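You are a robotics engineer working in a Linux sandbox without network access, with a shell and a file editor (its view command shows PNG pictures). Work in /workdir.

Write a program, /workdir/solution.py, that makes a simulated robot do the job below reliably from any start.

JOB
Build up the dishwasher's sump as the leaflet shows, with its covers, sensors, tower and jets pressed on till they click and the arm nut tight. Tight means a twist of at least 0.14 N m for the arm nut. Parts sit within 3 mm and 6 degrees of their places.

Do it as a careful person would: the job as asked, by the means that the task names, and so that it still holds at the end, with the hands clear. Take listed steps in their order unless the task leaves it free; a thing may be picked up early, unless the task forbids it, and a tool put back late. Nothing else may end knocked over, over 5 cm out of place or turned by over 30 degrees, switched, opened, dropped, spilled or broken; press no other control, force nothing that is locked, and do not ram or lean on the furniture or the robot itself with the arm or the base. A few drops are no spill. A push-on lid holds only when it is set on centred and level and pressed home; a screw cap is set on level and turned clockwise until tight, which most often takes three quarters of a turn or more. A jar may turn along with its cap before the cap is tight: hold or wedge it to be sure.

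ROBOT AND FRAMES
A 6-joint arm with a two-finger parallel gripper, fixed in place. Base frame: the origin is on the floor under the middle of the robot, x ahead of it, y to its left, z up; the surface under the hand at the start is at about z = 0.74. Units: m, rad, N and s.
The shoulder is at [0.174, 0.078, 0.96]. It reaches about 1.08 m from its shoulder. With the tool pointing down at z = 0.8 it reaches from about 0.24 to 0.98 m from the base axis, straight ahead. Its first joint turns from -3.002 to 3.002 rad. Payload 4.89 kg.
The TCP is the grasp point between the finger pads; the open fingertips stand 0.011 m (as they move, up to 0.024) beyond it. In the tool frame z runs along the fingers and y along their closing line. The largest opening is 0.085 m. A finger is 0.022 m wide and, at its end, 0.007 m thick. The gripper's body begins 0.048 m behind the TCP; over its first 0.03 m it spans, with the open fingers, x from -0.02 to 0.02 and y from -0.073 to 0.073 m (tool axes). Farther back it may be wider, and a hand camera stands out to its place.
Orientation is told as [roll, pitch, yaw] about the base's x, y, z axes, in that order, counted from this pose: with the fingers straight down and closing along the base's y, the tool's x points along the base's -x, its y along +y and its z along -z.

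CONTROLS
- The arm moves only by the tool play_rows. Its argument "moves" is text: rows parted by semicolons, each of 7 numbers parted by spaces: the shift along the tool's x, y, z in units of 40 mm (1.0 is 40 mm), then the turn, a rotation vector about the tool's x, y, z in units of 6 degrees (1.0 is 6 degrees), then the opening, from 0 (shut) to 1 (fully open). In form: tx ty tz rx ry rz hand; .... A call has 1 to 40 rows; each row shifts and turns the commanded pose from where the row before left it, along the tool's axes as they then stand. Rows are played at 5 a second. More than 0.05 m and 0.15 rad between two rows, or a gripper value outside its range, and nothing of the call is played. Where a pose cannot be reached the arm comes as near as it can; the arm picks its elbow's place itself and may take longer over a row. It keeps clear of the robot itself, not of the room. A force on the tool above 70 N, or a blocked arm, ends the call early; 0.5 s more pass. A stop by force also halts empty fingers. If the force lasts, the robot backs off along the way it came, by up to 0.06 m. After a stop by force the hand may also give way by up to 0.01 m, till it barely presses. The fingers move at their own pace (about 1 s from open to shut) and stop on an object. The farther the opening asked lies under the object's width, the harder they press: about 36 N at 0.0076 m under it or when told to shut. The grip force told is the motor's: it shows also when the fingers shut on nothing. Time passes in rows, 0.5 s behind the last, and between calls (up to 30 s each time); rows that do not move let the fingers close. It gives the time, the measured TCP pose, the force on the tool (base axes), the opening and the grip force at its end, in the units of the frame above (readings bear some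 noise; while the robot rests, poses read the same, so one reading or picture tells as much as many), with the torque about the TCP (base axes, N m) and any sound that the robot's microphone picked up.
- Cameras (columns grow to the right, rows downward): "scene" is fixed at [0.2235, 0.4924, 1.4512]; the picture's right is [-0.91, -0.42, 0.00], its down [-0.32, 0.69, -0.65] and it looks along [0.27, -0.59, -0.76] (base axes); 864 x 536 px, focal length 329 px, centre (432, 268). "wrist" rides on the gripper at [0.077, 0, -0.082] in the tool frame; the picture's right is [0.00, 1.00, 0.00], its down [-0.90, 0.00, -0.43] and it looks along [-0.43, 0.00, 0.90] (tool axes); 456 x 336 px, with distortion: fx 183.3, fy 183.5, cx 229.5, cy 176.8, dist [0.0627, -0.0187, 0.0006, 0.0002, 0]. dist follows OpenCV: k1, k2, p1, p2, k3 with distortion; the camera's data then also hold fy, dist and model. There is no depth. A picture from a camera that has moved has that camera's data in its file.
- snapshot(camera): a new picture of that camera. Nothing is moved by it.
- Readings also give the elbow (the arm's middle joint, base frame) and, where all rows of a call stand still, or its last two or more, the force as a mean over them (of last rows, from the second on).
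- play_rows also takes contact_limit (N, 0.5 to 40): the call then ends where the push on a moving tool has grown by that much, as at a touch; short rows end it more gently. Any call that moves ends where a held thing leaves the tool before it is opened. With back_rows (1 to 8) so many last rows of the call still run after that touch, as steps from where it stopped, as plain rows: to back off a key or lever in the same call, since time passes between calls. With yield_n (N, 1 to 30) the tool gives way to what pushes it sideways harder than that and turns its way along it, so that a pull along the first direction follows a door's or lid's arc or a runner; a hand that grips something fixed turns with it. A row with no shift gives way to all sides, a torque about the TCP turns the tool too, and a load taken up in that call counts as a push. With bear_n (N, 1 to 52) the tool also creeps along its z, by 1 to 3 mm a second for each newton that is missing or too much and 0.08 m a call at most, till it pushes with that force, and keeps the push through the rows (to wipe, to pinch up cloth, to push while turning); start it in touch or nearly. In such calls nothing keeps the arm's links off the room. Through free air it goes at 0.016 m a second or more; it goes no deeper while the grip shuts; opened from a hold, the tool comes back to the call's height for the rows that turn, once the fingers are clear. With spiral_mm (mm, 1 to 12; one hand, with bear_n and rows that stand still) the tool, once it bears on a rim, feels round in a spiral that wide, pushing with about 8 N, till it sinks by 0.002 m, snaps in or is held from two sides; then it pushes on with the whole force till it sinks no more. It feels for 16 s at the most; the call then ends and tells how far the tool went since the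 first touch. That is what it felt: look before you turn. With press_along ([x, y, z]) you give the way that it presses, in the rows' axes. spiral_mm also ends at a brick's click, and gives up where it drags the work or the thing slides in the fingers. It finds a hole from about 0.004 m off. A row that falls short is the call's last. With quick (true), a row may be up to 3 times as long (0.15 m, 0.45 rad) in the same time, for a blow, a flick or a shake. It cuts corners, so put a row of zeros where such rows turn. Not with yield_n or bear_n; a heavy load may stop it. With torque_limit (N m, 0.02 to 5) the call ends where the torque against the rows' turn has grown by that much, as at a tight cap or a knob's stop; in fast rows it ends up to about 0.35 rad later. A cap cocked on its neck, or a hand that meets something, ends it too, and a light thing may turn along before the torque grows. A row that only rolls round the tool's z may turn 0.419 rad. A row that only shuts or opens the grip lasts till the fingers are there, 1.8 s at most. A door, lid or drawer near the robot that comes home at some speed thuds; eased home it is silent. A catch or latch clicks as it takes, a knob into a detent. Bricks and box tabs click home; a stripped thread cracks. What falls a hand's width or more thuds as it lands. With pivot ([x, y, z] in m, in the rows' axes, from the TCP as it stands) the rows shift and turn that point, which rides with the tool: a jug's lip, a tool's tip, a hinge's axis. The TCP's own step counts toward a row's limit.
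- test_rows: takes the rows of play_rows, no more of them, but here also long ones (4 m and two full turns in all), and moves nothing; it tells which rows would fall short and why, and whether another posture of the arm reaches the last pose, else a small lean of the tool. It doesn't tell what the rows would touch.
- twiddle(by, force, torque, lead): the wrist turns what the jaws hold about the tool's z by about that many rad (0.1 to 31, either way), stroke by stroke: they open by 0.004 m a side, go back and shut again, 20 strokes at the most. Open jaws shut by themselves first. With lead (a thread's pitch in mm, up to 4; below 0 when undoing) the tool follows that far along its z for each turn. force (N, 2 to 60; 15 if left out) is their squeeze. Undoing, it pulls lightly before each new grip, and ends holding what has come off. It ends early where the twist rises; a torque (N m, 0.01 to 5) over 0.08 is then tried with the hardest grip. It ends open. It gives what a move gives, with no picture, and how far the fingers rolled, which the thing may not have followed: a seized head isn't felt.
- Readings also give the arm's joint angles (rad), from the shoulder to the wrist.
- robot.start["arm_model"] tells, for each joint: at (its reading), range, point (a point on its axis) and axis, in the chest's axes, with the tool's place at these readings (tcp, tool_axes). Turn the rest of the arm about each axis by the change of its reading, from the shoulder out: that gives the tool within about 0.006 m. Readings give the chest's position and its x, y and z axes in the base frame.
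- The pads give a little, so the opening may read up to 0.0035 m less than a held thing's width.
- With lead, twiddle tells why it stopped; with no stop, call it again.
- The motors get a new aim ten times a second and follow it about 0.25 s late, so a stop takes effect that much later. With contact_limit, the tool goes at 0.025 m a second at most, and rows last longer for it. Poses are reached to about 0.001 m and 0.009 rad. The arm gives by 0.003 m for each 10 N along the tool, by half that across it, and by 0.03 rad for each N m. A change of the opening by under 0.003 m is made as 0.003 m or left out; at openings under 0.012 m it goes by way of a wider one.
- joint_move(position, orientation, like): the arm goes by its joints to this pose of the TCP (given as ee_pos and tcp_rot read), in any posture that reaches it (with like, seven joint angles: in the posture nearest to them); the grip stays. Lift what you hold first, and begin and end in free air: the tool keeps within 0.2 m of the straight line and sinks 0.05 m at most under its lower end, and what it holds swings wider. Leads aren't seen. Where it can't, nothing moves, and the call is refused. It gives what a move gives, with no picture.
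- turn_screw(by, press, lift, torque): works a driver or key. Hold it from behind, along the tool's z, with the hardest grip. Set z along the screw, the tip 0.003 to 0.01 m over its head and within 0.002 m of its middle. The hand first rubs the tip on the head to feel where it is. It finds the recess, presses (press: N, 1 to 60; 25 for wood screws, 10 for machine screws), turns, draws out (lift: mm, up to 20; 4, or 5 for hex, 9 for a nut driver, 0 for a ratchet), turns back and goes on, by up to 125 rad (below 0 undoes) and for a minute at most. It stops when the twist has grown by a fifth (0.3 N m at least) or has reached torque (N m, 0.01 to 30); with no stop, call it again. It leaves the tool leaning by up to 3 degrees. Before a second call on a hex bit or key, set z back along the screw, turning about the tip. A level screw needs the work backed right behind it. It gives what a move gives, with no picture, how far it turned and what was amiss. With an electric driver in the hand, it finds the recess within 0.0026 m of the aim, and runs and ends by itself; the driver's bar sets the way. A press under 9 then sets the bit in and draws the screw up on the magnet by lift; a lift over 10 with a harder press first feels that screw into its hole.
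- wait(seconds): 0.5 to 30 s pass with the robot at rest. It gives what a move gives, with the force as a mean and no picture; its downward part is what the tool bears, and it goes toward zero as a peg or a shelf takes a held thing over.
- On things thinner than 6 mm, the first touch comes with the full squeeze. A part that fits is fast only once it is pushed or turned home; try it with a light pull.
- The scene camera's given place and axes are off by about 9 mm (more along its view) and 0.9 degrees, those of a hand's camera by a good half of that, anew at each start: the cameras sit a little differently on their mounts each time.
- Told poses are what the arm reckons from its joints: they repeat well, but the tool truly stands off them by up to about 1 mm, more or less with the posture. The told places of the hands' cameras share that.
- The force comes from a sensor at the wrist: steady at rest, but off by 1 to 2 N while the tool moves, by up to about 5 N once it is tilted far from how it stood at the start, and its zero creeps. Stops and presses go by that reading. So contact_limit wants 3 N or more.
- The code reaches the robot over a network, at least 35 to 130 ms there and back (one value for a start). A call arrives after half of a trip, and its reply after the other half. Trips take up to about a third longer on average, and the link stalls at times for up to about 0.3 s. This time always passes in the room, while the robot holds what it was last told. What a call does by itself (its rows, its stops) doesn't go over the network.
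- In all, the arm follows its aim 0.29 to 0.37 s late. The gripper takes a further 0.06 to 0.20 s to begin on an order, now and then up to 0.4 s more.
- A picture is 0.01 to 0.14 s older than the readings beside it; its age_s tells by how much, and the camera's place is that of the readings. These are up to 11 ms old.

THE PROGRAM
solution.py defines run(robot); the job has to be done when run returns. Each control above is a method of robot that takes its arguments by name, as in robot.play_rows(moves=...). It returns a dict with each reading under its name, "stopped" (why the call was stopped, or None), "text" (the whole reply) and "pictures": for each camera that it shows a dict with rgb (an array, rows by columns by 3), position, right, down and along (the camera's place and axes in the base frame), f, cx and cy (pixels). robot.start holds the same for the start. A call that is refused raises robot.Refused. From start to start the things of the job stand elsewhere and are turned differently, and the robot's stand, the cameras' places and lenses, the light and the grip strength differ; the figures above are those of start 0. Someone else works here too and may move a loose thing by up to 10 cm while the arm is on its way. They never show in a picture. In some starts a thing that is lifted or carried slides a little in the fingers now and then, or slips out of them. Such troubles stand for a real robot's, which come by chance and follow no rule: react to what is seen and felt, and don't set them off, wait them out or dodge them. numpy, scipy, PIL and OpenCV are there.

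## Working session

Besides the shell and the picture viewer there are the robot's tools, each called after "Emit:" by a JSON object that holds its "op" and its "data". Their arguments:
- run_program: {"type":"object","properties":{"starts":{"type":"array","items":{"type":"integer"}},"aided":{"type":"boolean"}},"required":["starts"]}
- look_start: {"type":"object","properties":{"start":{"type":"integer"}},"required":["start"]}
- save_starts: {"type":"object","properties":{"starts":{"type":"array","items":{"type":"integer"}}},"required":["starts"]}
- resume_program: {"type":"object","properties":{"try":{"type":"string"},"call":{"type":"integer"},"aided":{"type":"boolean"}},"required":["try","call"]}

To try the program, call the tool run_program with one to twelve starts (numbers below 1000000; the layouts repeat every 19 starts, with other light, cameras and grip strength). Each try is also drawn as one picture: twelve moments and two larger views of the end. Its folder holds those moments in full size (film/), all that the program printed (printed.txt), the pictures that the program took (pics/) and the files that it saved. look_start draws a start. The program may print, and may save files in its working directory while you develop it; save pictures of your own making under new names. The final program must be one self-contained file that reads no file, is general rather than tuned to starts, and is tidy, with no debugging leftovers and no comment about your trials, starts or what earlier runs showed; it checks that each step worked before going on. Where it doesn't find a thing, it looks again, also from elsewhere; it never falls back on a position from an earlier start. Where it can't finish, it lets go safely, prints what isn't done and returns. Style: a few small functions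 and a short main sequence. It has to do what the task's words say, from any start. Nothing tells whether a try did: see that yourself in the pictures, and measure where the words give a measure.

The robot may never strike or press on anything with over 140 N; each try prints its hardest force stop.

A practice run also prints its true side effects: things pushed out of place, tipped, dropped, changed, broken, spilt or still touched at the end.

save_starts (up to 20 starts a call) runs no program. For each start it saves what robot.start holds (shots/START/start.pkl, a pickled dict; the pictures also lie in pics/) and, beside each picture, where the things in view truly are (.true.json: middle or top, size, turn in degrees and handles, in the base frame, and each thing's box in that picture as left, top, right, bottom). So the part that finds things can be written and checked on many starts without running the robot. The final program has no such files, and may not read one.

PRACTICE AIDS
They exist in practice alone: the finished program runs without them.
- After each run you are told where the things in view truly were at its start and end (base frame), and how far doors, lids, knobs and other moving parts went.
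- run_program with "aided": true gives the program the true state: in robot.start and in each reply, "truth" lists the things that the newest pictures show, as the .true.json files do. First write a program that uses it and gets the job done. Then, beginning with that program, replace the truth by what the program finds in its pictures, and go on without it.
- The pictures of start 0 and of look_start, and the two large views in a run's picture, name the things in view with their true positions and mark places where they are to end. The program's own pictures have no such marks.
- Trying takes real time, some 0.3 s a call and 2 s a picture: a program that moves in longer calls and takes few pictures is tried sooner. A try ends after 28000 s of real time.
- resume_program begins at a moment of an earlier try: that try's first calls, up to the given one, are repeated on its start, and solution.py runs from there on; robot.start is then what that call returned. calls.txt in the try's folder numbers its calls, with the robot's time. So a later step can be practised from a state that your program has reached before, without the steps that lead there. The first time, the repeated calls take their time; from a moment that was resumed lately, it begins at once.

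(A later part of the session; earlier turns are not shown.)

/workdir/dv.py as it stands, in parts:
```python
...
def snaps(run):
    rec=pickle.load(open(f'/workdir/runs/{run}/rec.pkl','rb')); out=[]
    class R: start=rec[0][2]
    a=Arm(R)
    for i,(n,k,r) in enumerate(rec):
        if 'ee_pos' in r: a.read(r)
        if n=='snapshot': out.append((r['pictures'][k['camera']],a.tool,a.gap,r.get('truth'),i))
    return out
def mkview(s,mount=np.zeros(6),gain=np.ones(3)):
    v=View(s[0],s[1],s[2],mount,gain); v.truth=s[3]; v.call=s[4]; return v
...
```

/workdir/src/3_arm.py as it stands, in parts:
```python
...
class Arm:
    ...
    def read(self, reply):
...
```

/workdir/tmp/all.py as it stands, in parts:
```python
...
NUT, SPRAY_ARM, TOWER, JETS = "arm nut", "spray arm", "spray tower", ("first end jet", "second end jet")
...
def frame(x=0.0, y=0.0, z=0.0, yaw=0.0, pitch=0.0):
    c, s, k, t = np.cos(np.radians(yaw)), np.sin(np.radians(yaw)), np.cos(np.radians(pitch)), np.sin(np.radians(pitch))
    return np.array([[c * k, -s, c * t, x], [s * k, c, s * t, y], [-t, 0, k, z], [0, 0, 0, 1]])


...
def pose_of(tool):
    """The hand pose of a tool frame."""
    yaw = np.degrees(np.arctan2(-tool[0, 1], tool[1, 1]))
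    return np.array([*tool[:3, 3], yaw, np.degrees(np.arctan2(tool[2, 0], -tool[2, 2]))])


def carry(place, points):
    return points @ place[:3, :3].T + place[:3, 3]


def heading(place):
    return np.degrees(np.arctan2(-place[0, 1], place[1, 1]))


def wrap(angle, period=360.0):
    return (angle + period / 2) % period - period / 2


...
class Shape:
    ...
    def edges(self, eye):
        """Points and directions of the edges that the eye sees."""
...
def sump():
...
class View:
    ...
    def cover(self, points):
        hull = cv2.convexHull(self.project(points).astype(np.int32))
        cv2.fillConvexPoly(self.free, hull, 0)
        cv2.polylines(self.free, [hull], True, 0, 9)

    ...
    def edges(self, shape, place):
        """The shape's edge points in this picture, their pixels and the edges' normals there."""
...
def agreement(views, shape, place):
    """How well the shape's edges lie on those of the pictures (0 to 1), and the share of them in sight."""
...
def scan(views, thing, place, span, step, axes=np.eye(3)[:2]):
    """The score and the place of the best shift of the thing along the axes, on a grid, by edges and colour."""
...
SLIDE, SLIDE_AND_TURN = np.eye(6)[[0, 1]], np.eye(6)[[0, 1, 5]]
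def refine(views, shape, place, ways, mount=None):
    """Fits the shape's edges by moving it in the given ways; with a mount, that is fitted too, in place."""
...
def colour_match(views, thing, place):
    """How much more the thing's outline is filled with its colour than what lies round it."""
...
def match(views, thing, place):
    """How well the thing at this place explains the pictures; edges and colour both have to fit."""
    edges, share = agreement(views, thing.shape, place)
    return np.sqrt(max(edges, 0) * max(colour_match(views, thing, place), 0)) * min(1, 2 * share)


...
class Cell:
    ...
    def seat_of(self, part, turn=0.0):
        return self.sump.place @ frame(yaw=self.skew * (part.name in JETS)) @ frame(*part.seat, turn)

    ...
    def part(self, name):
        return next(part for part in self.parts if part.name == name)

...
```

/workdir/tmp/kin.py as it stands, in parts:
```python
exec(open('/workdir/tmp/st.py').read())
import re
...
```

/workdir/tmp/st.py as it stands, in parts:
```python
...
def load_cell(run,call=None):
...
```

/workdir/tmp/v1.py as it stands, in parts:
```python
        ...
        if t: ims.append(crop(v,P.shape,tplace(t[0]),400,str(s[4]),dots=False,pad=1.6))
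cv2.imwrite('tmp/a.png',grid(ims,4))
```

```bash
cd /workdir && grep -n -B3 -A25 "sump does not stay" runs/025_start64/log.txt | cut -c1-220 | head -90; grep -n "  sump\|skew" runs/025_start64/log.txt | tail -30
```

```text
522-  hold first end jet 0.23 0.31 -1 0
523-  sump 0.46 [ 0.1 -0.1] 0.01
524-  skew -13.41 0.33 [ 0.2 -0.6]
525:first end jet: the sump does not stay where it was seen
526-   #372 t713 w3002 play n6  p(479.7 300.6 155.5) y-0 l0 F[0.6, -1.1, 0.2] T-0.010 g14.3/56 
527-   #373 t716 w3011 play n9  p(479.8 300.3 62.5) y-0 l0 F[0.3, -0.4, 0.1] T0.000 g14.3/57 
528-   #374 t719 w3022 play n11 {'contact_limit': 4} p(480.1 299.9 27.5) y-0 l0 F[0.1, -0.8, 0.7] T0.010 g14.3/56 stopped in row 11: the force on the tool changed by as much as was asked; the commanded pose now lies on t
529-   #375 t720 w3025 play n1  p(480.1 299.9 27.5) y-0 l0 F[0.0, -0.5, -0.1] T0.010 g22.3/0 
530-   #376 t722 w3029 play n3  p(479.9 299.8 48.2) y-0 l0 F[0.3, -0.6, -0.2] T-0.030 g22.3/0 
531-   #377 snapshot
532-   #378 t728 w3044 play n20  p(479.7 299.6 83.9) y70 l0 F[0.2, -0.7, 0.5] T0.010 g45.3/0 
533-   #379 snapshot
534-  close first end jet 0.71 [479.5 300.2   0. ] -0.0 0 shift [-0.5  0.1  0. ]
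535-   #380 t731 w3054 play n12  p(479.6 299.9 84.3) y60 l-0 F[0.4, -0.7, 0.5] T0.010 g45.3/0 
536-  grip first end jet [479.5 300.2  27.1  60.    0. ] 28 True [545. 249. 135.  50.   0.] [ 0.   0.  27.1] 0
537-   #381 t733 w3057 play n1  p(479.6 299.9 84.3) y60 l-0 F[0.6, -0.5, 0.7] T0.000 g28.5/0 
538-   #382 t737 w3066 play n16 {'contact_limit': 6} p(479.4 300.4 28.2) y60 l-0 F[0.5, -0.6, 0.3] T-0.010 g28.5/0 
539-   #383 t738 w3072 play n1  p(479.4 300.3 28.3) y60 l-0 F[0.4, -0.7, 1.0] T-0.010 g14.9/57 
540-   #384 t741 w3082 play n9  p(545.9 248.8 156.6) y50 l0 F[0.2, -0.5, -0.1] T-0.030 g14.9/57 
541-   #385 snapshot
542-  hold first end jet 0.15 0.27 -1 0
543-  sump 0.46 [-0.   0.1] -0.05
544-  skew 0.05 0.41 [ 0.2 -0.3]
545-   #386 t743 w3090 play n2  p(536.4 221.5 156.6) y50 l0 F[-0.1, -0.7, -0.3] T-0.010 g14.9/57 
546-   #387 snapshot
547-  hold first end jet 0.21 0.29 -1 0
548-  sump 0.45 [-0.6 -0.1] -0.13
549-  skew 0.31 0.39 [ 0.3 -0.3]
550-   #388 t745 w3099 play n2  p(535.7 222.3 150.3) y50 l0 F[0.2, -0.6, 0.4] T0.000 g14.9/57 
324:  sump 0.52 [-0.   0.4] 0.14
341:  sump 0.46 [ 0.4 -0.3] -0.0
359:  sump 0.51 [-0.6  0.3] 0.02
377:  sump 0.53 [ 0.3 -0.1] -0.07
394:  sump 0.59 [-0.5  0. ] 0.02
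412:  sump 0.49 [0.8 0. ] 0.05
490:  sump 0.35 [-0.2 -0.4] -0.1
491:  skew -14.52 0.39 [ 0.9 -0.5]
501:  sump 0.45 [ 0.2 -0.1] 0.07
502:  skew 0.15 0.4 [ 0.7 -0.5]
513:  sump 0.47 [0.1 0.4] 0.05
514:  skew -11.64 0.28 [1.3 2.8]
518:  sump 0.5 [ 0.1 -0.2] 0.02
519:  skew -0.12 0.48 [ 0.7 -0.9]
523:  sump 0.46 [ 0.1 -0.1] 0.01
524:  skew -13.41 0.33 [ 0.2 -0.6]
543:  sump 0.46 [-0.   0.1] -0.05
544:  skew 0.05 0.41 [ 0.2 -0.3]
548:  sump 0.45 [-0.6 -0.1] -0.13
549:  skew 0.31 0.39 [ 0.3 -0.3]
581:  sump 0.43 [-0.5  0.8] -0.19
582:  skew 0.39 0.43 [ 1.3 -0.9]
591:  sump 0.47 [ 0.2 -0.7] 0.4
592:  skew 0.25 0.34 [ 0.1 -0.3]
602:  sump 0.34 [-0.1  0.1] -0.12
603:  skew -19.08 0.37 [ 1.  -0.1]
621:  sump 0.36 [-0.   0.2] -0.04
622:  skew -19.13 0.37 [1.  0.1]
632:  sump 0.49 [ 0.6 -0.5] -0.1
633:  skew -0.25 0.35 [ 0.4 -0.5]
```

```bash
cd /workdir && sed -n 484,526p runs/025_start64/log.txt | cut -c1-200; cat tmp/st.py; cat dv.py
```

```text
   #347 t670 w2829 play n3  p(655.1 196.7 150.0) y131 l0 F[0.4, -1.2, 23.4] T0.140 g12.4/0 
   #348 t672 w2845 play n3  p(654.8 196.7 150.3) y131 l0 F[3.8, -0.6, 6.5] T0.010 g12.4/0 
  X spin 110.9 [3.7 0.2 6. ] 0.03 12 False
   #349 t673 w2854 play n3  p(655.9 196.1 160.6) y131 l0 F[0.1, -0.8, -0.3] T-0.030 g12.4/0 
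   #350 t678 w2867 play n21  p(567.2 215.4 169.3) y-11 l-0 F[0.4, -0.6, -0.1] T-0.030 g50.5/0 
   #351 snapshot
  sump 0.35 [-0.2 -0.4] -0.1
  skew -14.52 0.39 [ 0.9 -0.5]
   #352 t681 w2874 play n5  p(574.9 236.7 133.9) y-26 l-0 F[0.2, -0.4, 0.4] T0.010 g50.5/0 
   #353 t683 w2879 play n6 {'contact_limit': 4} p(574.7 236.7 115.8) y-26 l-0 F[0.2, -0.4, 0.5] T-0.010 g50.5/0 
   #354 t684 w2882 play n1  p(574.7 236.6 115.8) y-26 l-0 F[0.1, -0.5, 0.5] T-0.010 g33.2/0 
   #355 t687 w2906 play n8  p(567.3 214.6 115.7) y-12 l0 F[0.7, -0.1, 0.2] T0.000 g33.2/0 
   #356 t688 w2917 play n1  p(567.3 214.7 115.8) y-12 l0 F[0.6, -0.2, 0.4] T-0.020 g28.5/0 
   #357 t689 w2927 play n1  p(567.3 214.7 115.7) y-12 l0 F[0.4, -0.2, 0.4] T-0.010 g45.3/0 
   #358 t691 w2931 play n3  p(567.4 214.6 159.6) y-12 l0 F[0.4, -0.6, -0.2] T-0.050 g45.3/0 
   #359 t692 w2933 play n2  p(567.7 215.6 169.9) y-12 l0 F[0.3, -0.4, -0.2] T-0.010 g50.5/0 
   #360 snapshot
  sump 0.45 [ 0.2 -0.1] 0.07
  skew 0.15 0.4 [ 0.7 -0.5]
   #361 t697 w2947 play n16  p(632.2 -24.5 51.1) y-0 l0 F[-0.1, -0.3, 1.0] T-0.020 g45.3/0 
   #362 snapshot
  close first end jet 0.66 [632.8 -23.2   4. ] -0.0 0 shift [0.  0.5 0. ]
  grip first end jet [632.8 -23.2  31.1   0.    0. ] 28 True [536. 221. 135.   4.   0.] [ 0.   0.  27.1] 0
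   #363 t698 w2953 play n1  p(632.2 -24.5 51.2) y-0 l0 F[0.0, -0.7, 0.6] T-0.020 g28.5/0 
   #364 t700 w2958 play n6 {'contact_limit': 6} p(632.7 -23.7 31.3) y-0 l0 F[0.0, -0.4, 0.1] T0.000 g28.5/0 
   #365 t702 w2963 play n1  p(632.7 -23.6 31.3) y-0 l0 F[0.3, -0.7, 0.0] T0.000 g14.3/57 
   #366 t706 w2973 play n14  p(535.7 221.8 154.5) y4 l-0 F[0.3, -1.1, 0.0] T0.000 g14.3/57 
   #367 snapshot
  hold first end jet 0.22 0.27 -1 0
  sump 0.47 [0.1 0.4] 0.05
  skew -11.64 0.28 [1.3 2.8]
   #368 t708 w2982 play n4  p(544.0 245.8 154.6) y4 l-0 F[0.2, -1.0, -0.2] T-0.020 g14.3/56 
   #369 snapshot
  hold first end jet 0.18 0.25 -1 0
  sump 0.5 [ 0.1 -0.2] 0.02
  skew -0.12 0.48 [ 0.7 -0.9]
   #370 t710 w2990 play n4  p(536.5 221.8 155.2) y4 l-0 F[0.3, -0.2, -0.1] T-0.020 g14.3/56 
   #371 snapshot
  hold first end jet 0.23 0.31 -1 0
  sump 0.46 [ 0.1 -0.1] 0.01
  skew -13.41 0.33 [ 0.2 -0.6]
first end jet: the sump does not stay where it was seen
   #372 t713 w3002 play n6  p(479.7 300.6 155.5) y-0 l0 F[0.6, -1.1, 0.2] T-0.010 g14.3/56 
exec(open('/workdir/dv.py').read())
def load_cell(run,call=None):
    ST=pickle.load(open(f'/workdir/runs/{run}/states.pkl','rb')); st=ST[call if call else max(ST)] if not call or call in ST else ST[max(k for k in ST if k<=call)]
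    class R: start=pickle.load(open('/workdir/shots/0/start.pkl','rb'))
    c=Cell(R); c.mount,c.gain,c.sump.place=st['mount'],st['gain'],st['sump']
    c.trays=[replace(tray(),place=p) for p in st['trays']]; c.fixtures=[replace(t,place=p) for t,p in zip((holders(),rack()),st['fixtures'])]
    c.leaflet=Thing('leaflet',Shape(st['leaflet'][1]),place=st['leaflet'][0])
    for p in c.parts: p.place,p.fitted=st['parts'][p.name]
    return c
import pickle,glob,time,sys
for f in ('0_head','1_shapes','1b_parts','2_vision','2b_search','3_arm','4_plan','5_cell','6_steps'): exec(open(f'/workdir/src/{f}.py').read())
np.set_printoptions(suppress=True,precision=2,linewidth=170)
def grid(ims,n):
    ims=list(ims)
    while len(ims)%n: ims.append(np.zeros_like(ims[0]))
    return np.vstack([np.hstack(ims[i:i+n]) for i in range(0,len(ims),n)])
def snaps(run):
    rec=pickle.load(open(f'/workdir/runs/{run}/rec.pkl','rb')); out=[]
    class R: start=rec[0][2]
    a=Arm(R)
    for i,(n,k,r) in enumerate(rec):
        if 'ee_pos' in r: a.read(r)
        if n=='snapshot': out.append((r['pictures'][k['camera']],a.tool,a.gap,r.get('truth'),i))
    return out
def mkview(s,mount=np.zeros(6),gain=np.ones(3)):
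    v=View(s[0],s[1],s[2],mount,gain); v.truth=s[3]; v.call=s[4]; return v
def tplace(t):
    c=np.array(t['centre'])*1000-TABLE
    return frame(c[0],c[1],t['foot_top_z'][0]*1000-740,t['yaw'])
def crop(v,shape,place,size=400,label='',dots=True,pad=1.25,gain=1.15):
    c=v.project(carry(place,shape.corners)); m=(c.max(0)+c.min(0))/2; h=(c.max(0)-c.min(0)).max()/2*pad+6; k=size/2/h
    A=np.array([[k,0,size/2-k*m[0]],[0,k,size/2-k*m[1]]])
    im=cv2.warpAffine(v.rgb[:,:,::-1].copy(),A,(size,size),flags=cv2.INTER_CUBIC); im=(np.clip(im/255*gain,0,1)**0.75*255).astype(np.uint8)
    if dots:
        for p in v.edges(shape,place)[1]: cv2.circle(im,tuple(np.round(A@[*p,1]).astype(int)),1,(0,255,0) ,-1)
    cv2.putText(im,label,(3,14),0,0.5,(0,255,255)); return im
CAL=pickle.load(open('/workdir/tmp/cal.pkl','rb'))
def old_views(run,names=None):
    c=np.load('/workdir/tmp/c0.npy'); m=np.r_[c[:3]*1000+(0,0,0.2),np.degrees(c[3:6])]; out=[]
    for i,p in enumerate(pickle.load(open(f'/workdir/runs/{run}/shots.pkl','rb'))):
        if p['cam']!='wrist' or (names and not names(i,p['name'])): continue
        T=np.eye(4); T[:3,:3]=p['R']; T[:3,3]=p['p']*1000-TABLE
        v=View(p,T,85,m,np.ones(3)); v.truth=p['truth']; v.name=p['name']; out.append(v)
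    return out
def tr(v,n): return [t for t in v.truth if t['name']==n]
import copy
def cut(v,shape,place,pad=30):
    c=v.project(carry(place,shape.corners)); a=np.maximum(c.min(0)-pad,0).astype(int); b=np.minimum(c.max(0)+pad,(912,672)).astype(int); w=copy.copy(v)
    for k in ('rgb','slope','lines','soft_lines','free'): setattr(w,k,getattr(v,k)[a[1]:b[1],a[0]:b[0]].copy())
    w.lens=v.lens[0],v.lens[1]-a; return w
PARTS={p.name:p for p in parts()}; PARTS['short spray arm']=PARTS['spray arm']; PARTS['end jet']=PARTS['first end jet']; PARTS['dishwasher sump']=sump()
STARTS=(2,3,4,5,8,10,11,12,13,14,16,18)
def plate_gain(w,sp):
    pts=carry(sp,np.array([(x,y,20.) for x in range(-90,70,8) for y in (-48,48,-55,55,80)]))
    c=np.median(sample(w.rgb,w.project(pts))[w.shows(pts)],0); return c.mean()/c
import io,contextlib
def offline(s,ident=True):
    S=snaps(f'011_start{s}'); sp,m=CAL[s]; gain=plate_gain(mkview(S[4],m),sp)
    rec=pickle.load(open(f'/workdir/runs/011_start{s}/rec.pkl','rb'))
    class R: start=rec[0][2]
    cell=Cell(R); V=[mkview(S[k],m,gain) for k in range(8)]; cell.mount,cell.gain=m,gain
    T={t['name']:t for sn in S[:8][::-1] for t in sn[3]}; o=tplace(T['diverter disc'])[:2,3]-(818,-145)
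    cell.trays=[replace(tray(),place=frame(*(o+c))) for c in ((710,-120),(710,480))]; cell.sump.place=sp; cell.fixtures=[replace(holders(),place=cell.trays[0].place)]
    cell.leaflet=Thing("leaflet", Shape([(0, 310, 0, 50, 0, 50, 300)]), place=frame(o[0]+710 + 172, o[1]+180, 0, 0, 15))
    if ident:
      with contextlib.redirect_stdout(io.StringIO()):
        identify_all(cell,V[1:])
    return cell,V,S,T
import re
def runlog(run):
    """mount, sump place, gain, snapshots by call, list of (tag, name, last snapshot call)"""
    txt=open(f'/workdir/runs/{run}/log.txt').read()
    g=re.findall(r'calibrated \[([^]]*)\] \[([^]]*)\] (\S+)',txt)[-1]
    m=np.array(g[0].split(),float); sp=frame(*map(float,g[1].split()),0,float(g[2]))
    S={s[4]:s for s in snaps(run)}; ev=[]; last=None; cal=None
    for l in txt.split('\n'):
        k=re.match(r'   #(\d+) snapshot',l)
        if k: last=int(k.group(1))
        if 'calibrated' in l: cal=last
        k=re.match(r'  (close|hold|seated|identify) ([a-z ]+?) [\d\[]',l)
        if k: ev.append((k.group(1),k.group(2),last))
    gain=plate_gain(mkview(S[cal],m),sp)
    return m,sp,gain,S,ev
```

```bash
cd /workdir && cat > tmp/sk.py <<'E'
exec(open('/workdir/tmp/st.py').read())
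run='025_start64'
S={s[4]:s for s in snaps(run)}; ims=[]
for call in (367,369,371):
    c=load_cell(run,call); v=mkview(S[call],c.mount,c.gain); sp=c.part(SPRAY_ARM)
    sc=[(round(float(scan([v],sp,c.seat_of(sp,k),2,1)[0]),2),float(k)) for k in np.arange(-90,90,1.5)]
    print(call,sorted(sc)[::-1][:8], [s for s in sc if abs(s[1])<2])
    im=np.clip(v.rgb,0,255).astype(np.uint8)[:,:,::-1].copy()
    for k,col in ((0,(0,255,0)),(-13.4,(0,0,255))):
        for p in v.edges(sp.shape,c.seat_of(sp,k))[1]: cv2.circle(im,tuple(np.round(p).astype(int)),1,col,-1)
    ims.append(im)
cv2.imwrite('tmp/a.png',np.hstack(ims[:2]))
E
python tmp/sk.py
```

```text
367 [(0.23, -12.0), (0.21, -13.5), (0.2, 0.0), (0.19, 12.0), (0.19, -10.5), (0.18, 1.5), (0.16, -15.0), (0.14, -1.5)] [(0.14, -1.5), (0.2, 0.0), (0.18, 1.5)]
369 [(0.34, 0.0), (0.31, 1.5), (0.27, -18.0), (0.24, -16.5), (0.18, -15.0), (0.14, 9.0), (0.14, -13.5), (0.13, -19.5)] [(0.06, -1.5), (0.34, 0.0), (0.31, 1.5)]
371 [(0.22, -12.0), (0.21, -13.5), (0.2, 12.0), (0.2, 0.0), (0.19, -10.5), (0.18, 1.5), (0.14, -15.0), (0.13, 10.5)] [(0.11, -1.5), (0.2, 0.0), (0.18, 1.5)]
```

View /workdir/tmp/a.png

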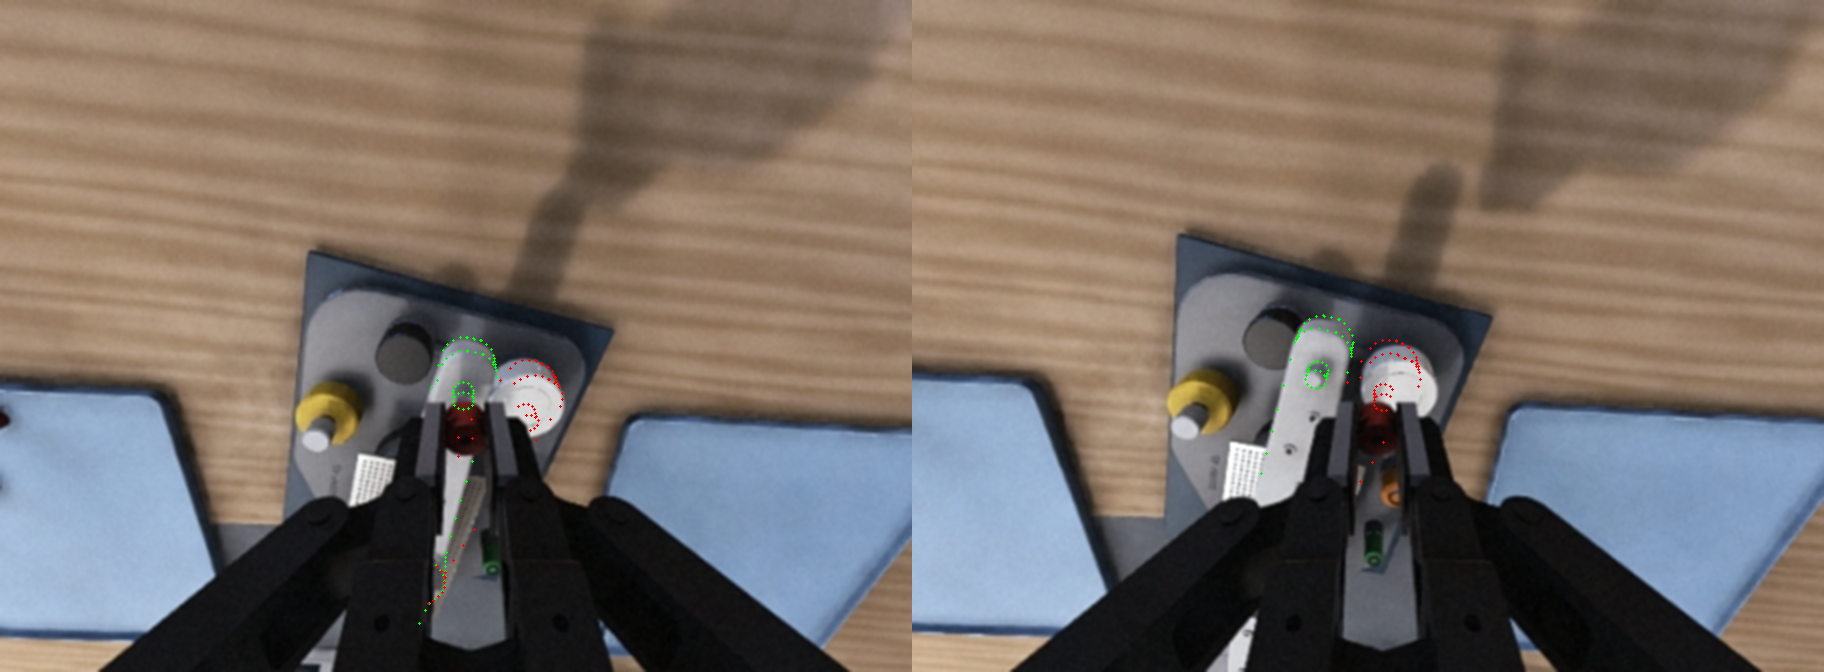

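```bash
cd /workdir && cat > tmp/sk2.py <<'E'
exec(open('/workdir/tmp/st.py').read())
import os
for run in sorted(os.listdir('runs')):
    if run[:3] not in ('021','025'): continue
    L=open(f'runs/{run}/log.txt').read().split('\n'); ev=[]; last=None; held=False
    for l in L:
        k=re.match(r'   #(\d+) snapshot',l)
        if k: last=int(k.group(1)); held=False
        if l.startswith('  hold'): held=True
        k=re.match(r'  skew (\S+) (\S+)',l)
        if k: ev.append((last,held,float(k.group(1))))
    if not ev: continue
    S={s[4]:s for s in snaps(run)}; out=[]
    for call,held,sk in ev:
        c=load_cell(run,call); v=mkview(S[call],c.mount,c.gain); sp=c.part(SPRAY_ARM)
        if held:
            j=[p for p in c.parts if p.name in JETS][0]
            v.cover(carry(v.tool@frame(0,0,14),j.shape.corners))
        ks=sk+np.arange(-90,90,1.5); tr_=[scan([v],sp,c.seat_of(sp,k),2,1) for k in ks]
        sc=np.array([t[0] for t in tr_]); near=abs(ks-sk)<4
        def fin(mask):
            p=refine([v],sp.shape,tr_[np.argmax(np.where(mask,sc,-1))][1],SLIDE_AND_TURN)
            return agreement([v],sp.shape,p)[0], colour_match([v],sp,p)
        a,b=fin(near),fin(abs(ks-sk)>7)
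        out.append(f"{'H' if held else ' '}y{wrap(pose_of(v.tool)[3]-heading(c.sump.place)-sk,180):.0f} s{sk:.0f} {sc[near].max():.2f}/{sc[abs(ks-sk)>7].max():.2f} c{a[1]:.2f}/{b[1]:.2f}")
    print(run,' |'.join(out))
E
python tmp/sk2.py
```

```text
021_start39  y-2 s2 0.29/0.14 c0.49/0.09 | y0 s0 0.28/0.14 c0.51/0.12 |Hy90 s1 0.26/0.16 c0.46/0.22 |Hy-90 s0 0.27/0.13 c0.49/0.36 | y0 s0 0.21/0.14 c0.47/0.09 | y1 s20 0.20/0.12 c0.32/0.17 | y-0 s20 0.19/0.12 c0.34/0.17 | y-1 s1 0.21/0.14 c0.43/0.10 | y-1 s1 0.20/0.14 c0.46/0.12 | y-1 s1 0.22/0.15 c0.44/0.10 | y-1 s1 0.21/0.14 c0.44/0.11 | y-1 s1 0.20/0.13 c0.45/0.10 | y-1 s1 0.19/0.13 c0.44/0.11 | y-1 s1 0.20/0.14 c0.44/0.11 | y-1 s1 0.20/0.14 c0.46/0.12 | y-1 s1 0.22/0.15 c0.43/0.11 | y-1 s1 0.20/0.12 c0.46/0.09
021_start41  y-1 s1 0.28/0.17 c0.30/-0.02 | y0 s-0 0.31/0.16 c0.29/-0.02 |Hy15 s-0 0.35/0.15 c0.59/0.23 |Hy90 s-0 0.28/0.14 c0.45/0.22 | y0 s-0 0.21/0.16 c0.27/-0.01 | y-0 s20 0.23/0.15 c0.17/-0.01 | y0 s20 0.23/0.15 c0.17/-0.08 | y-0 s0 0.23/0.18 c0.25/-0.03
021_start42  y3 s-3 0.27/0.12 c0.59/0.14 | y0 s-0 0.27/0.11 c0.64/0.22 |Hy-15 s-0 0.33/0.16 c0.80/0.30 |Hy26 s4 0.28/0.10 c0.76/0.17 |Hy26 s3 0.24/0.12 c0.67/0.10 | y-0 s4 0.24/0.13 c0.54/0.20 | y-0 s20 0.23/0.10 c0.48/0.12 | y-0 s20 0.23/0.10 c0.49/0.08 | y-0 s0 0.25/0.11 c0.56/0.24
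021_start45  y0 s0 0.28/0.11 c0.54/0.12 |Hy15 s-0 0.26/0.18 c0.41/0.47 |Hy15 s0 0.24/0.09 c0.45/0.12 | y0 s0 0.26/0.11 c0.46/0.11 | y-0 s-20 0.27/0.13 c0.35/0.27 | y0 s-20 0.24/0.11 c0.35/0.27 | y0 s-1 0.25/0.11 c0.47/0.12
021_start47  y-0 s0 0.26/0.13 c0.56/0.08 |Hy-1 s1 0.23/0.10 c0.49/0.08 |Hy90 s1 0.25/0.13 c0.60/0.36 | y1 s0 0.23/0.12 c0.53/0.08
021_start49  y-1 s1 0.33/0.14 c0.68/0.21 | y-0 s0 0.34/0.15 c0.68/0.20 |Hy-15 s-0 0.32/0.25 c0.73/0.25 |Hy-75 s0 0.28/0.12 c0.63/0.25 | y-0 s0 0.31/0.15 c0.58/0.21 | y1 s19 0.29/0.13 c0.57/0.26 | y0 s20 0.27/0.13 c0.57/0.07 | y0 s20 0.29/0.14 c0.57/0.07 | y-0 s0 0.32/0.14 c0.58/0.21
021_start52  y1 s-1 0.32/0.13 c0.63/0.14 | y-0 s0 0.33/0.12 c0.65/0.24 |Hy-15 s0 0.35/0.14 c0.62/0.21 |Hy-75 s0 0.25/0.12 c0.51/0.20 | y-0 s1 0.22/0.13 c0.46/0.14 | y1 s19 0.21/0.13 c0.38/0.18 | y0 s20 0.20/0.13 c0.37/0.18 | y0 s20 0.29/0.12 c0.52/0.03 | y-1 s1 0.29/0.13 c0.56/0.15 | y-0 s0 0.31/0.12 c0.56/0.18
021_start53  y12 s-12 0.28/0.15 c0.55/-0.01 | y0 s-0 0.31/0.16 c0.66/0.02 |Hy0 s0 0.26/0.15 c0.49/0.34 |Hy-90 s-0 0.26/0.12 c0.65/0.25 | y0 s-0 0.21/0.14 c0.44/0.11 | y0 s20 0.23/0.13 c0.33/0.10 | y-0 s20 0.22/0.13 c0.33/0.14 | y-1 s1 0.22/0.13 c0.43/0.08 | y-1 s0 0.22/0.14 c0.45/0.09
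021_start54  y11 s-12 0.26/0.11 c0.54/0.08 | y-0 s0 0.28/0.12 c0.56/0.09 |Hy-0 s0 0.28/0.17 c0.46/0.35 |Hy90 s0 0.30/0.13 c0.48/0.09 | y-1 s1 0.24/0.17 c0.36/0.06 | y1 s19 0.24/0.16 c0.26/0.05 | y-0 s20 0.24/0.16 c0.27/0.09 | y0 s20 0.24/0.17 c0.27/0.04 | y-2 s1 0.23/0.17 c0.33/0.07 | y-2 s2 0.25/0.18 c0.30/0.05 | y-1 s1 0.24/0.16 c0.35/0.06 | y-0 s0 0.24/0.17 c0.34/0.05
021_start55  y6 s-6 0.31/0.13 c0.58/-0.00 | y0 s-0 0.32/0.14 c0.63/0.12 |Hy-15 s-0 0.38/0.21 c0.58/0.31 |Hy90 s-0 0.27/0.13 c0.51/0.13 | y-0 s-0 0.22/0.13 c0.40/0.08 | y0 s20 0.21/0.11 c0.26/0.12 | y-0 s20 0.23/0.13 c0.27/0.09 | y-0 s0 0.22/0.12 c0.41/0.05
021_start56  y5 s-5 0.33/0.16 c0.58/0.01 | y-0 s0 0.35/0.16 c0.62/0.04 |Hy-15 s-0 0.35/0.20 c0.59/0.23 |Hy90 s-0 0.28/0.13 c0.67/0.22 | y0 s-0 0.20/0.14 c0.38/0.08 | y0 s19 0.23/0.15 c0.36/0.13 | y0 s20 0.22/0.13 c0.34/0.09 | y-0 s-0 0.22/0.13 c0.35/0.10
025_start58  y35 s-36 0.26/0.11 c0.63/0.04 | y0 s-0 0.30/0.13 c0.61/0.19 |Hy-90 s-1 0.23/0.18 c0.55/0.30 |Hy-90 s-1 0.25/0.15 c0.61/0.11 | y0 s-1 0.20/0.13 c0.33/0.01 | y1 s19 0.18/0.12 c0.21/0.04 | y0 s19 0.19/0.13 c0.21/-0.02 | y-1 s1 0.19/0.13 c0.31/0.01
025_start61  y56 s-56 0.21/0.11 c0.71/0.36 | y0 s-0 0.33/0.14 c0.63/0.17 |Hy-15 s-1 0.39/0.20 c0.75/0.25 |Hy26 s3 0.35/0.15 c0.77/0.40 |Hy27 s3 0.29/0.17 c0.71/0.47 | y-1 s3 0.28/0.13 c0.52/0.22 | y1 s19 0.26/0.13 c0.46/0.07 | y-0 s19 0.26/0.12 c0.46/0.07 | y-1 s1 0.31/0.13 c0.53/0.17
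025_start62  y16 s-16 0.27/0.11 c0.56/0.13 | y-0 s0 0.27/0.12 c0.60/0.17 |Hy0 s-0 0.29/0.15 c0.56/0.25 |Hy90 s-0 0.25/0.13 c0.42/0.07 | y0 s-0 0.20/0.12 c0.37/0.06 | y0 s20 0.20/0.13 c0.27/0.09 | y0 s20 0.19/0.12 c0.28/0.10 | y-0 s0 0.19/0.11 c0.36/0.04
025_start63  y41 s-41 0.28/0.12 c0.32/0.01 | y1 s-1 0.27/0.14 c0.36/0.08 |Hy-15 s-1 0.29/0.14 c0.38/0.25 | y0 s-1 0.21/0.13 c0.30/0.08 | y0 s-60 0.20/0.13 c0.20/-0.03 |Hy-45 s-60 0.27/0.14 c0.52/0.27 | y1 s-60 0.19/0.13 c0.20/-0.03 | y0 s-0 0.23/0.12 c0.31/0.08
025_start64  y15 s-15 0.27/0.12 c0.43/0.02 | y-0 s0 0.27/0.12 c0.57/0.17 |Hy27 s-12 0.23/0.21 c0.42/0.55 |Hy15 s-0 0.33/0.28 c0.67/0.57 |Hy29 s-13 0.23/0.22 c0.41/0.55 |Hy62 s0 0.29/0.13 c0.45/0.26 |Hy61 s0 0.27/0.14 c0.58/0.27 |Hy15 s0 0.27/0.11 c0.50/0.21 | y0 s0 0.23/0.09 c0.48/0.18 | y-1 s-19 0.25/0.12 c0.35/0.33 | y0 s-19 0.26/0.12 c0.36/0.33 | y-0 s-0 0.26/0.11 c0.49/0.18
025_start65  y-0 s-0 0.32/0.11 c0.66/0.23 |Hy-15 s-0 0.33/0.22 c0.67/0.35 |Hy-90 s-0 0.24/0.12 c0.62/0.12 | y-0 s-0 0.21/0.11 c0.40/0.09 | y-0 s20 0.22/0.15 c0.29/0.12 | y0 s20 0.20/0.13 c0.29/0.11 | y-1 s1 0.21/0.10 c0.39/0.08
025_start67  y26 s-26 0.27/0.10 c0.66/0.03 | y-0 s0 0.30/0.12 c0.66/0.21 |Hy0 s0 0.28/0.16 c0.59/0.38 |Hy-0 s0 0.25/0.14 c0.55/0.09 | y0 s0 0.27/0.11 c0.58/0.15 | y0 s20 0.25/0.11 c0.46/0.09 | y-0 s20 0.21/0.14 c0.29/0.09 | y-1 s1 0.22/0.15 c0.40/0.08
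025_start69  y-0 s1 0.28/0.12 c0.68/0.17 |Hy0 s0 0.27/0.15 c0.62/0.36 |Hy90 s1 0.25/0.12 c0.67/0.07 | y-0 s1 0.21/0.14 c0.41/0.06 | y0 s19 0.19/0.13 c0.36/0.03 | y-0 s19 0.19/0.13 c0.34/0.06 | y0 s-0 0.22/0.17 c0.41/0.06
```

```bash
cd /workdir && ls runs/025_start61 && cat runs/025_start61/printed.txt | cut -c1-300 | head -40; for r in runs/025_* runs/021_*; do echo $r $(grep "  skew" $r/log.txt | tail -1); done
```

```text
calls.txt
film
film.png
log.txt
pics
printed.txt
rec.pkl
solution.py
states.pkl
sim 801 wall 3767 X pinch [585. 499. 108. -74.   0.  90.] True False 26.4 [0.1 0.2 0. ] 108.6
The sump is built up.

runs/025_start57
runs/025_start58 skew 0.79 0.23 [-0.4 -0.2]
runs/025_start59
runs/025_start60
runs/025_start61 skew 0.68 0.38 [-0.7 0.3]
runs/025_start62 skew 0.08 0.26 [-0.4 -0.2]
runs/025_start63 skew -0.49 0.33 [0.1 0.5]
runs/025_start64 skew -0.25 0.35 [ 0.4 -0.5]
runs/025_start65 skew 0.62 0.29 [-0.4 -0.3]
runs/025_start67 skew 0.93 0.26 [-1. -0.2]
runs/025_start69 skew -0.36 0.27 [0.4 1.3]
runs/025_start70
runs/021_start39 skew 0.51 0.27 [-0.6 -0.7]
runs/021_start41 skew 0.2 0.29 [-0.8 1.5]
runs/021_start42 skew 0.4 0.35 [-0.6 0.6]
runs/021_start44
runs/021_start45 skew -0.57 0.33 [ 0.6 -0.4]
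runs/021_start47 skew 0.13 0.34 [-0.4 1. ]
runs/021_start49 skew 0.4 0.42 [-0.8 -1.9]
runs/021_start52 skew 0.33 0.43 [-0.2 0.2]
runs/021_start53 skew 0.29 0.26 [-0.6 0.7]
runs/021_start54 skew 0.32 0.26 [-0.5 0.7]
runs/021_start55 skew 0.43 0.26 [-0.5 1. ]
runs/021_start56 skew -0.02 0.24 [-0.1 0.5]
```

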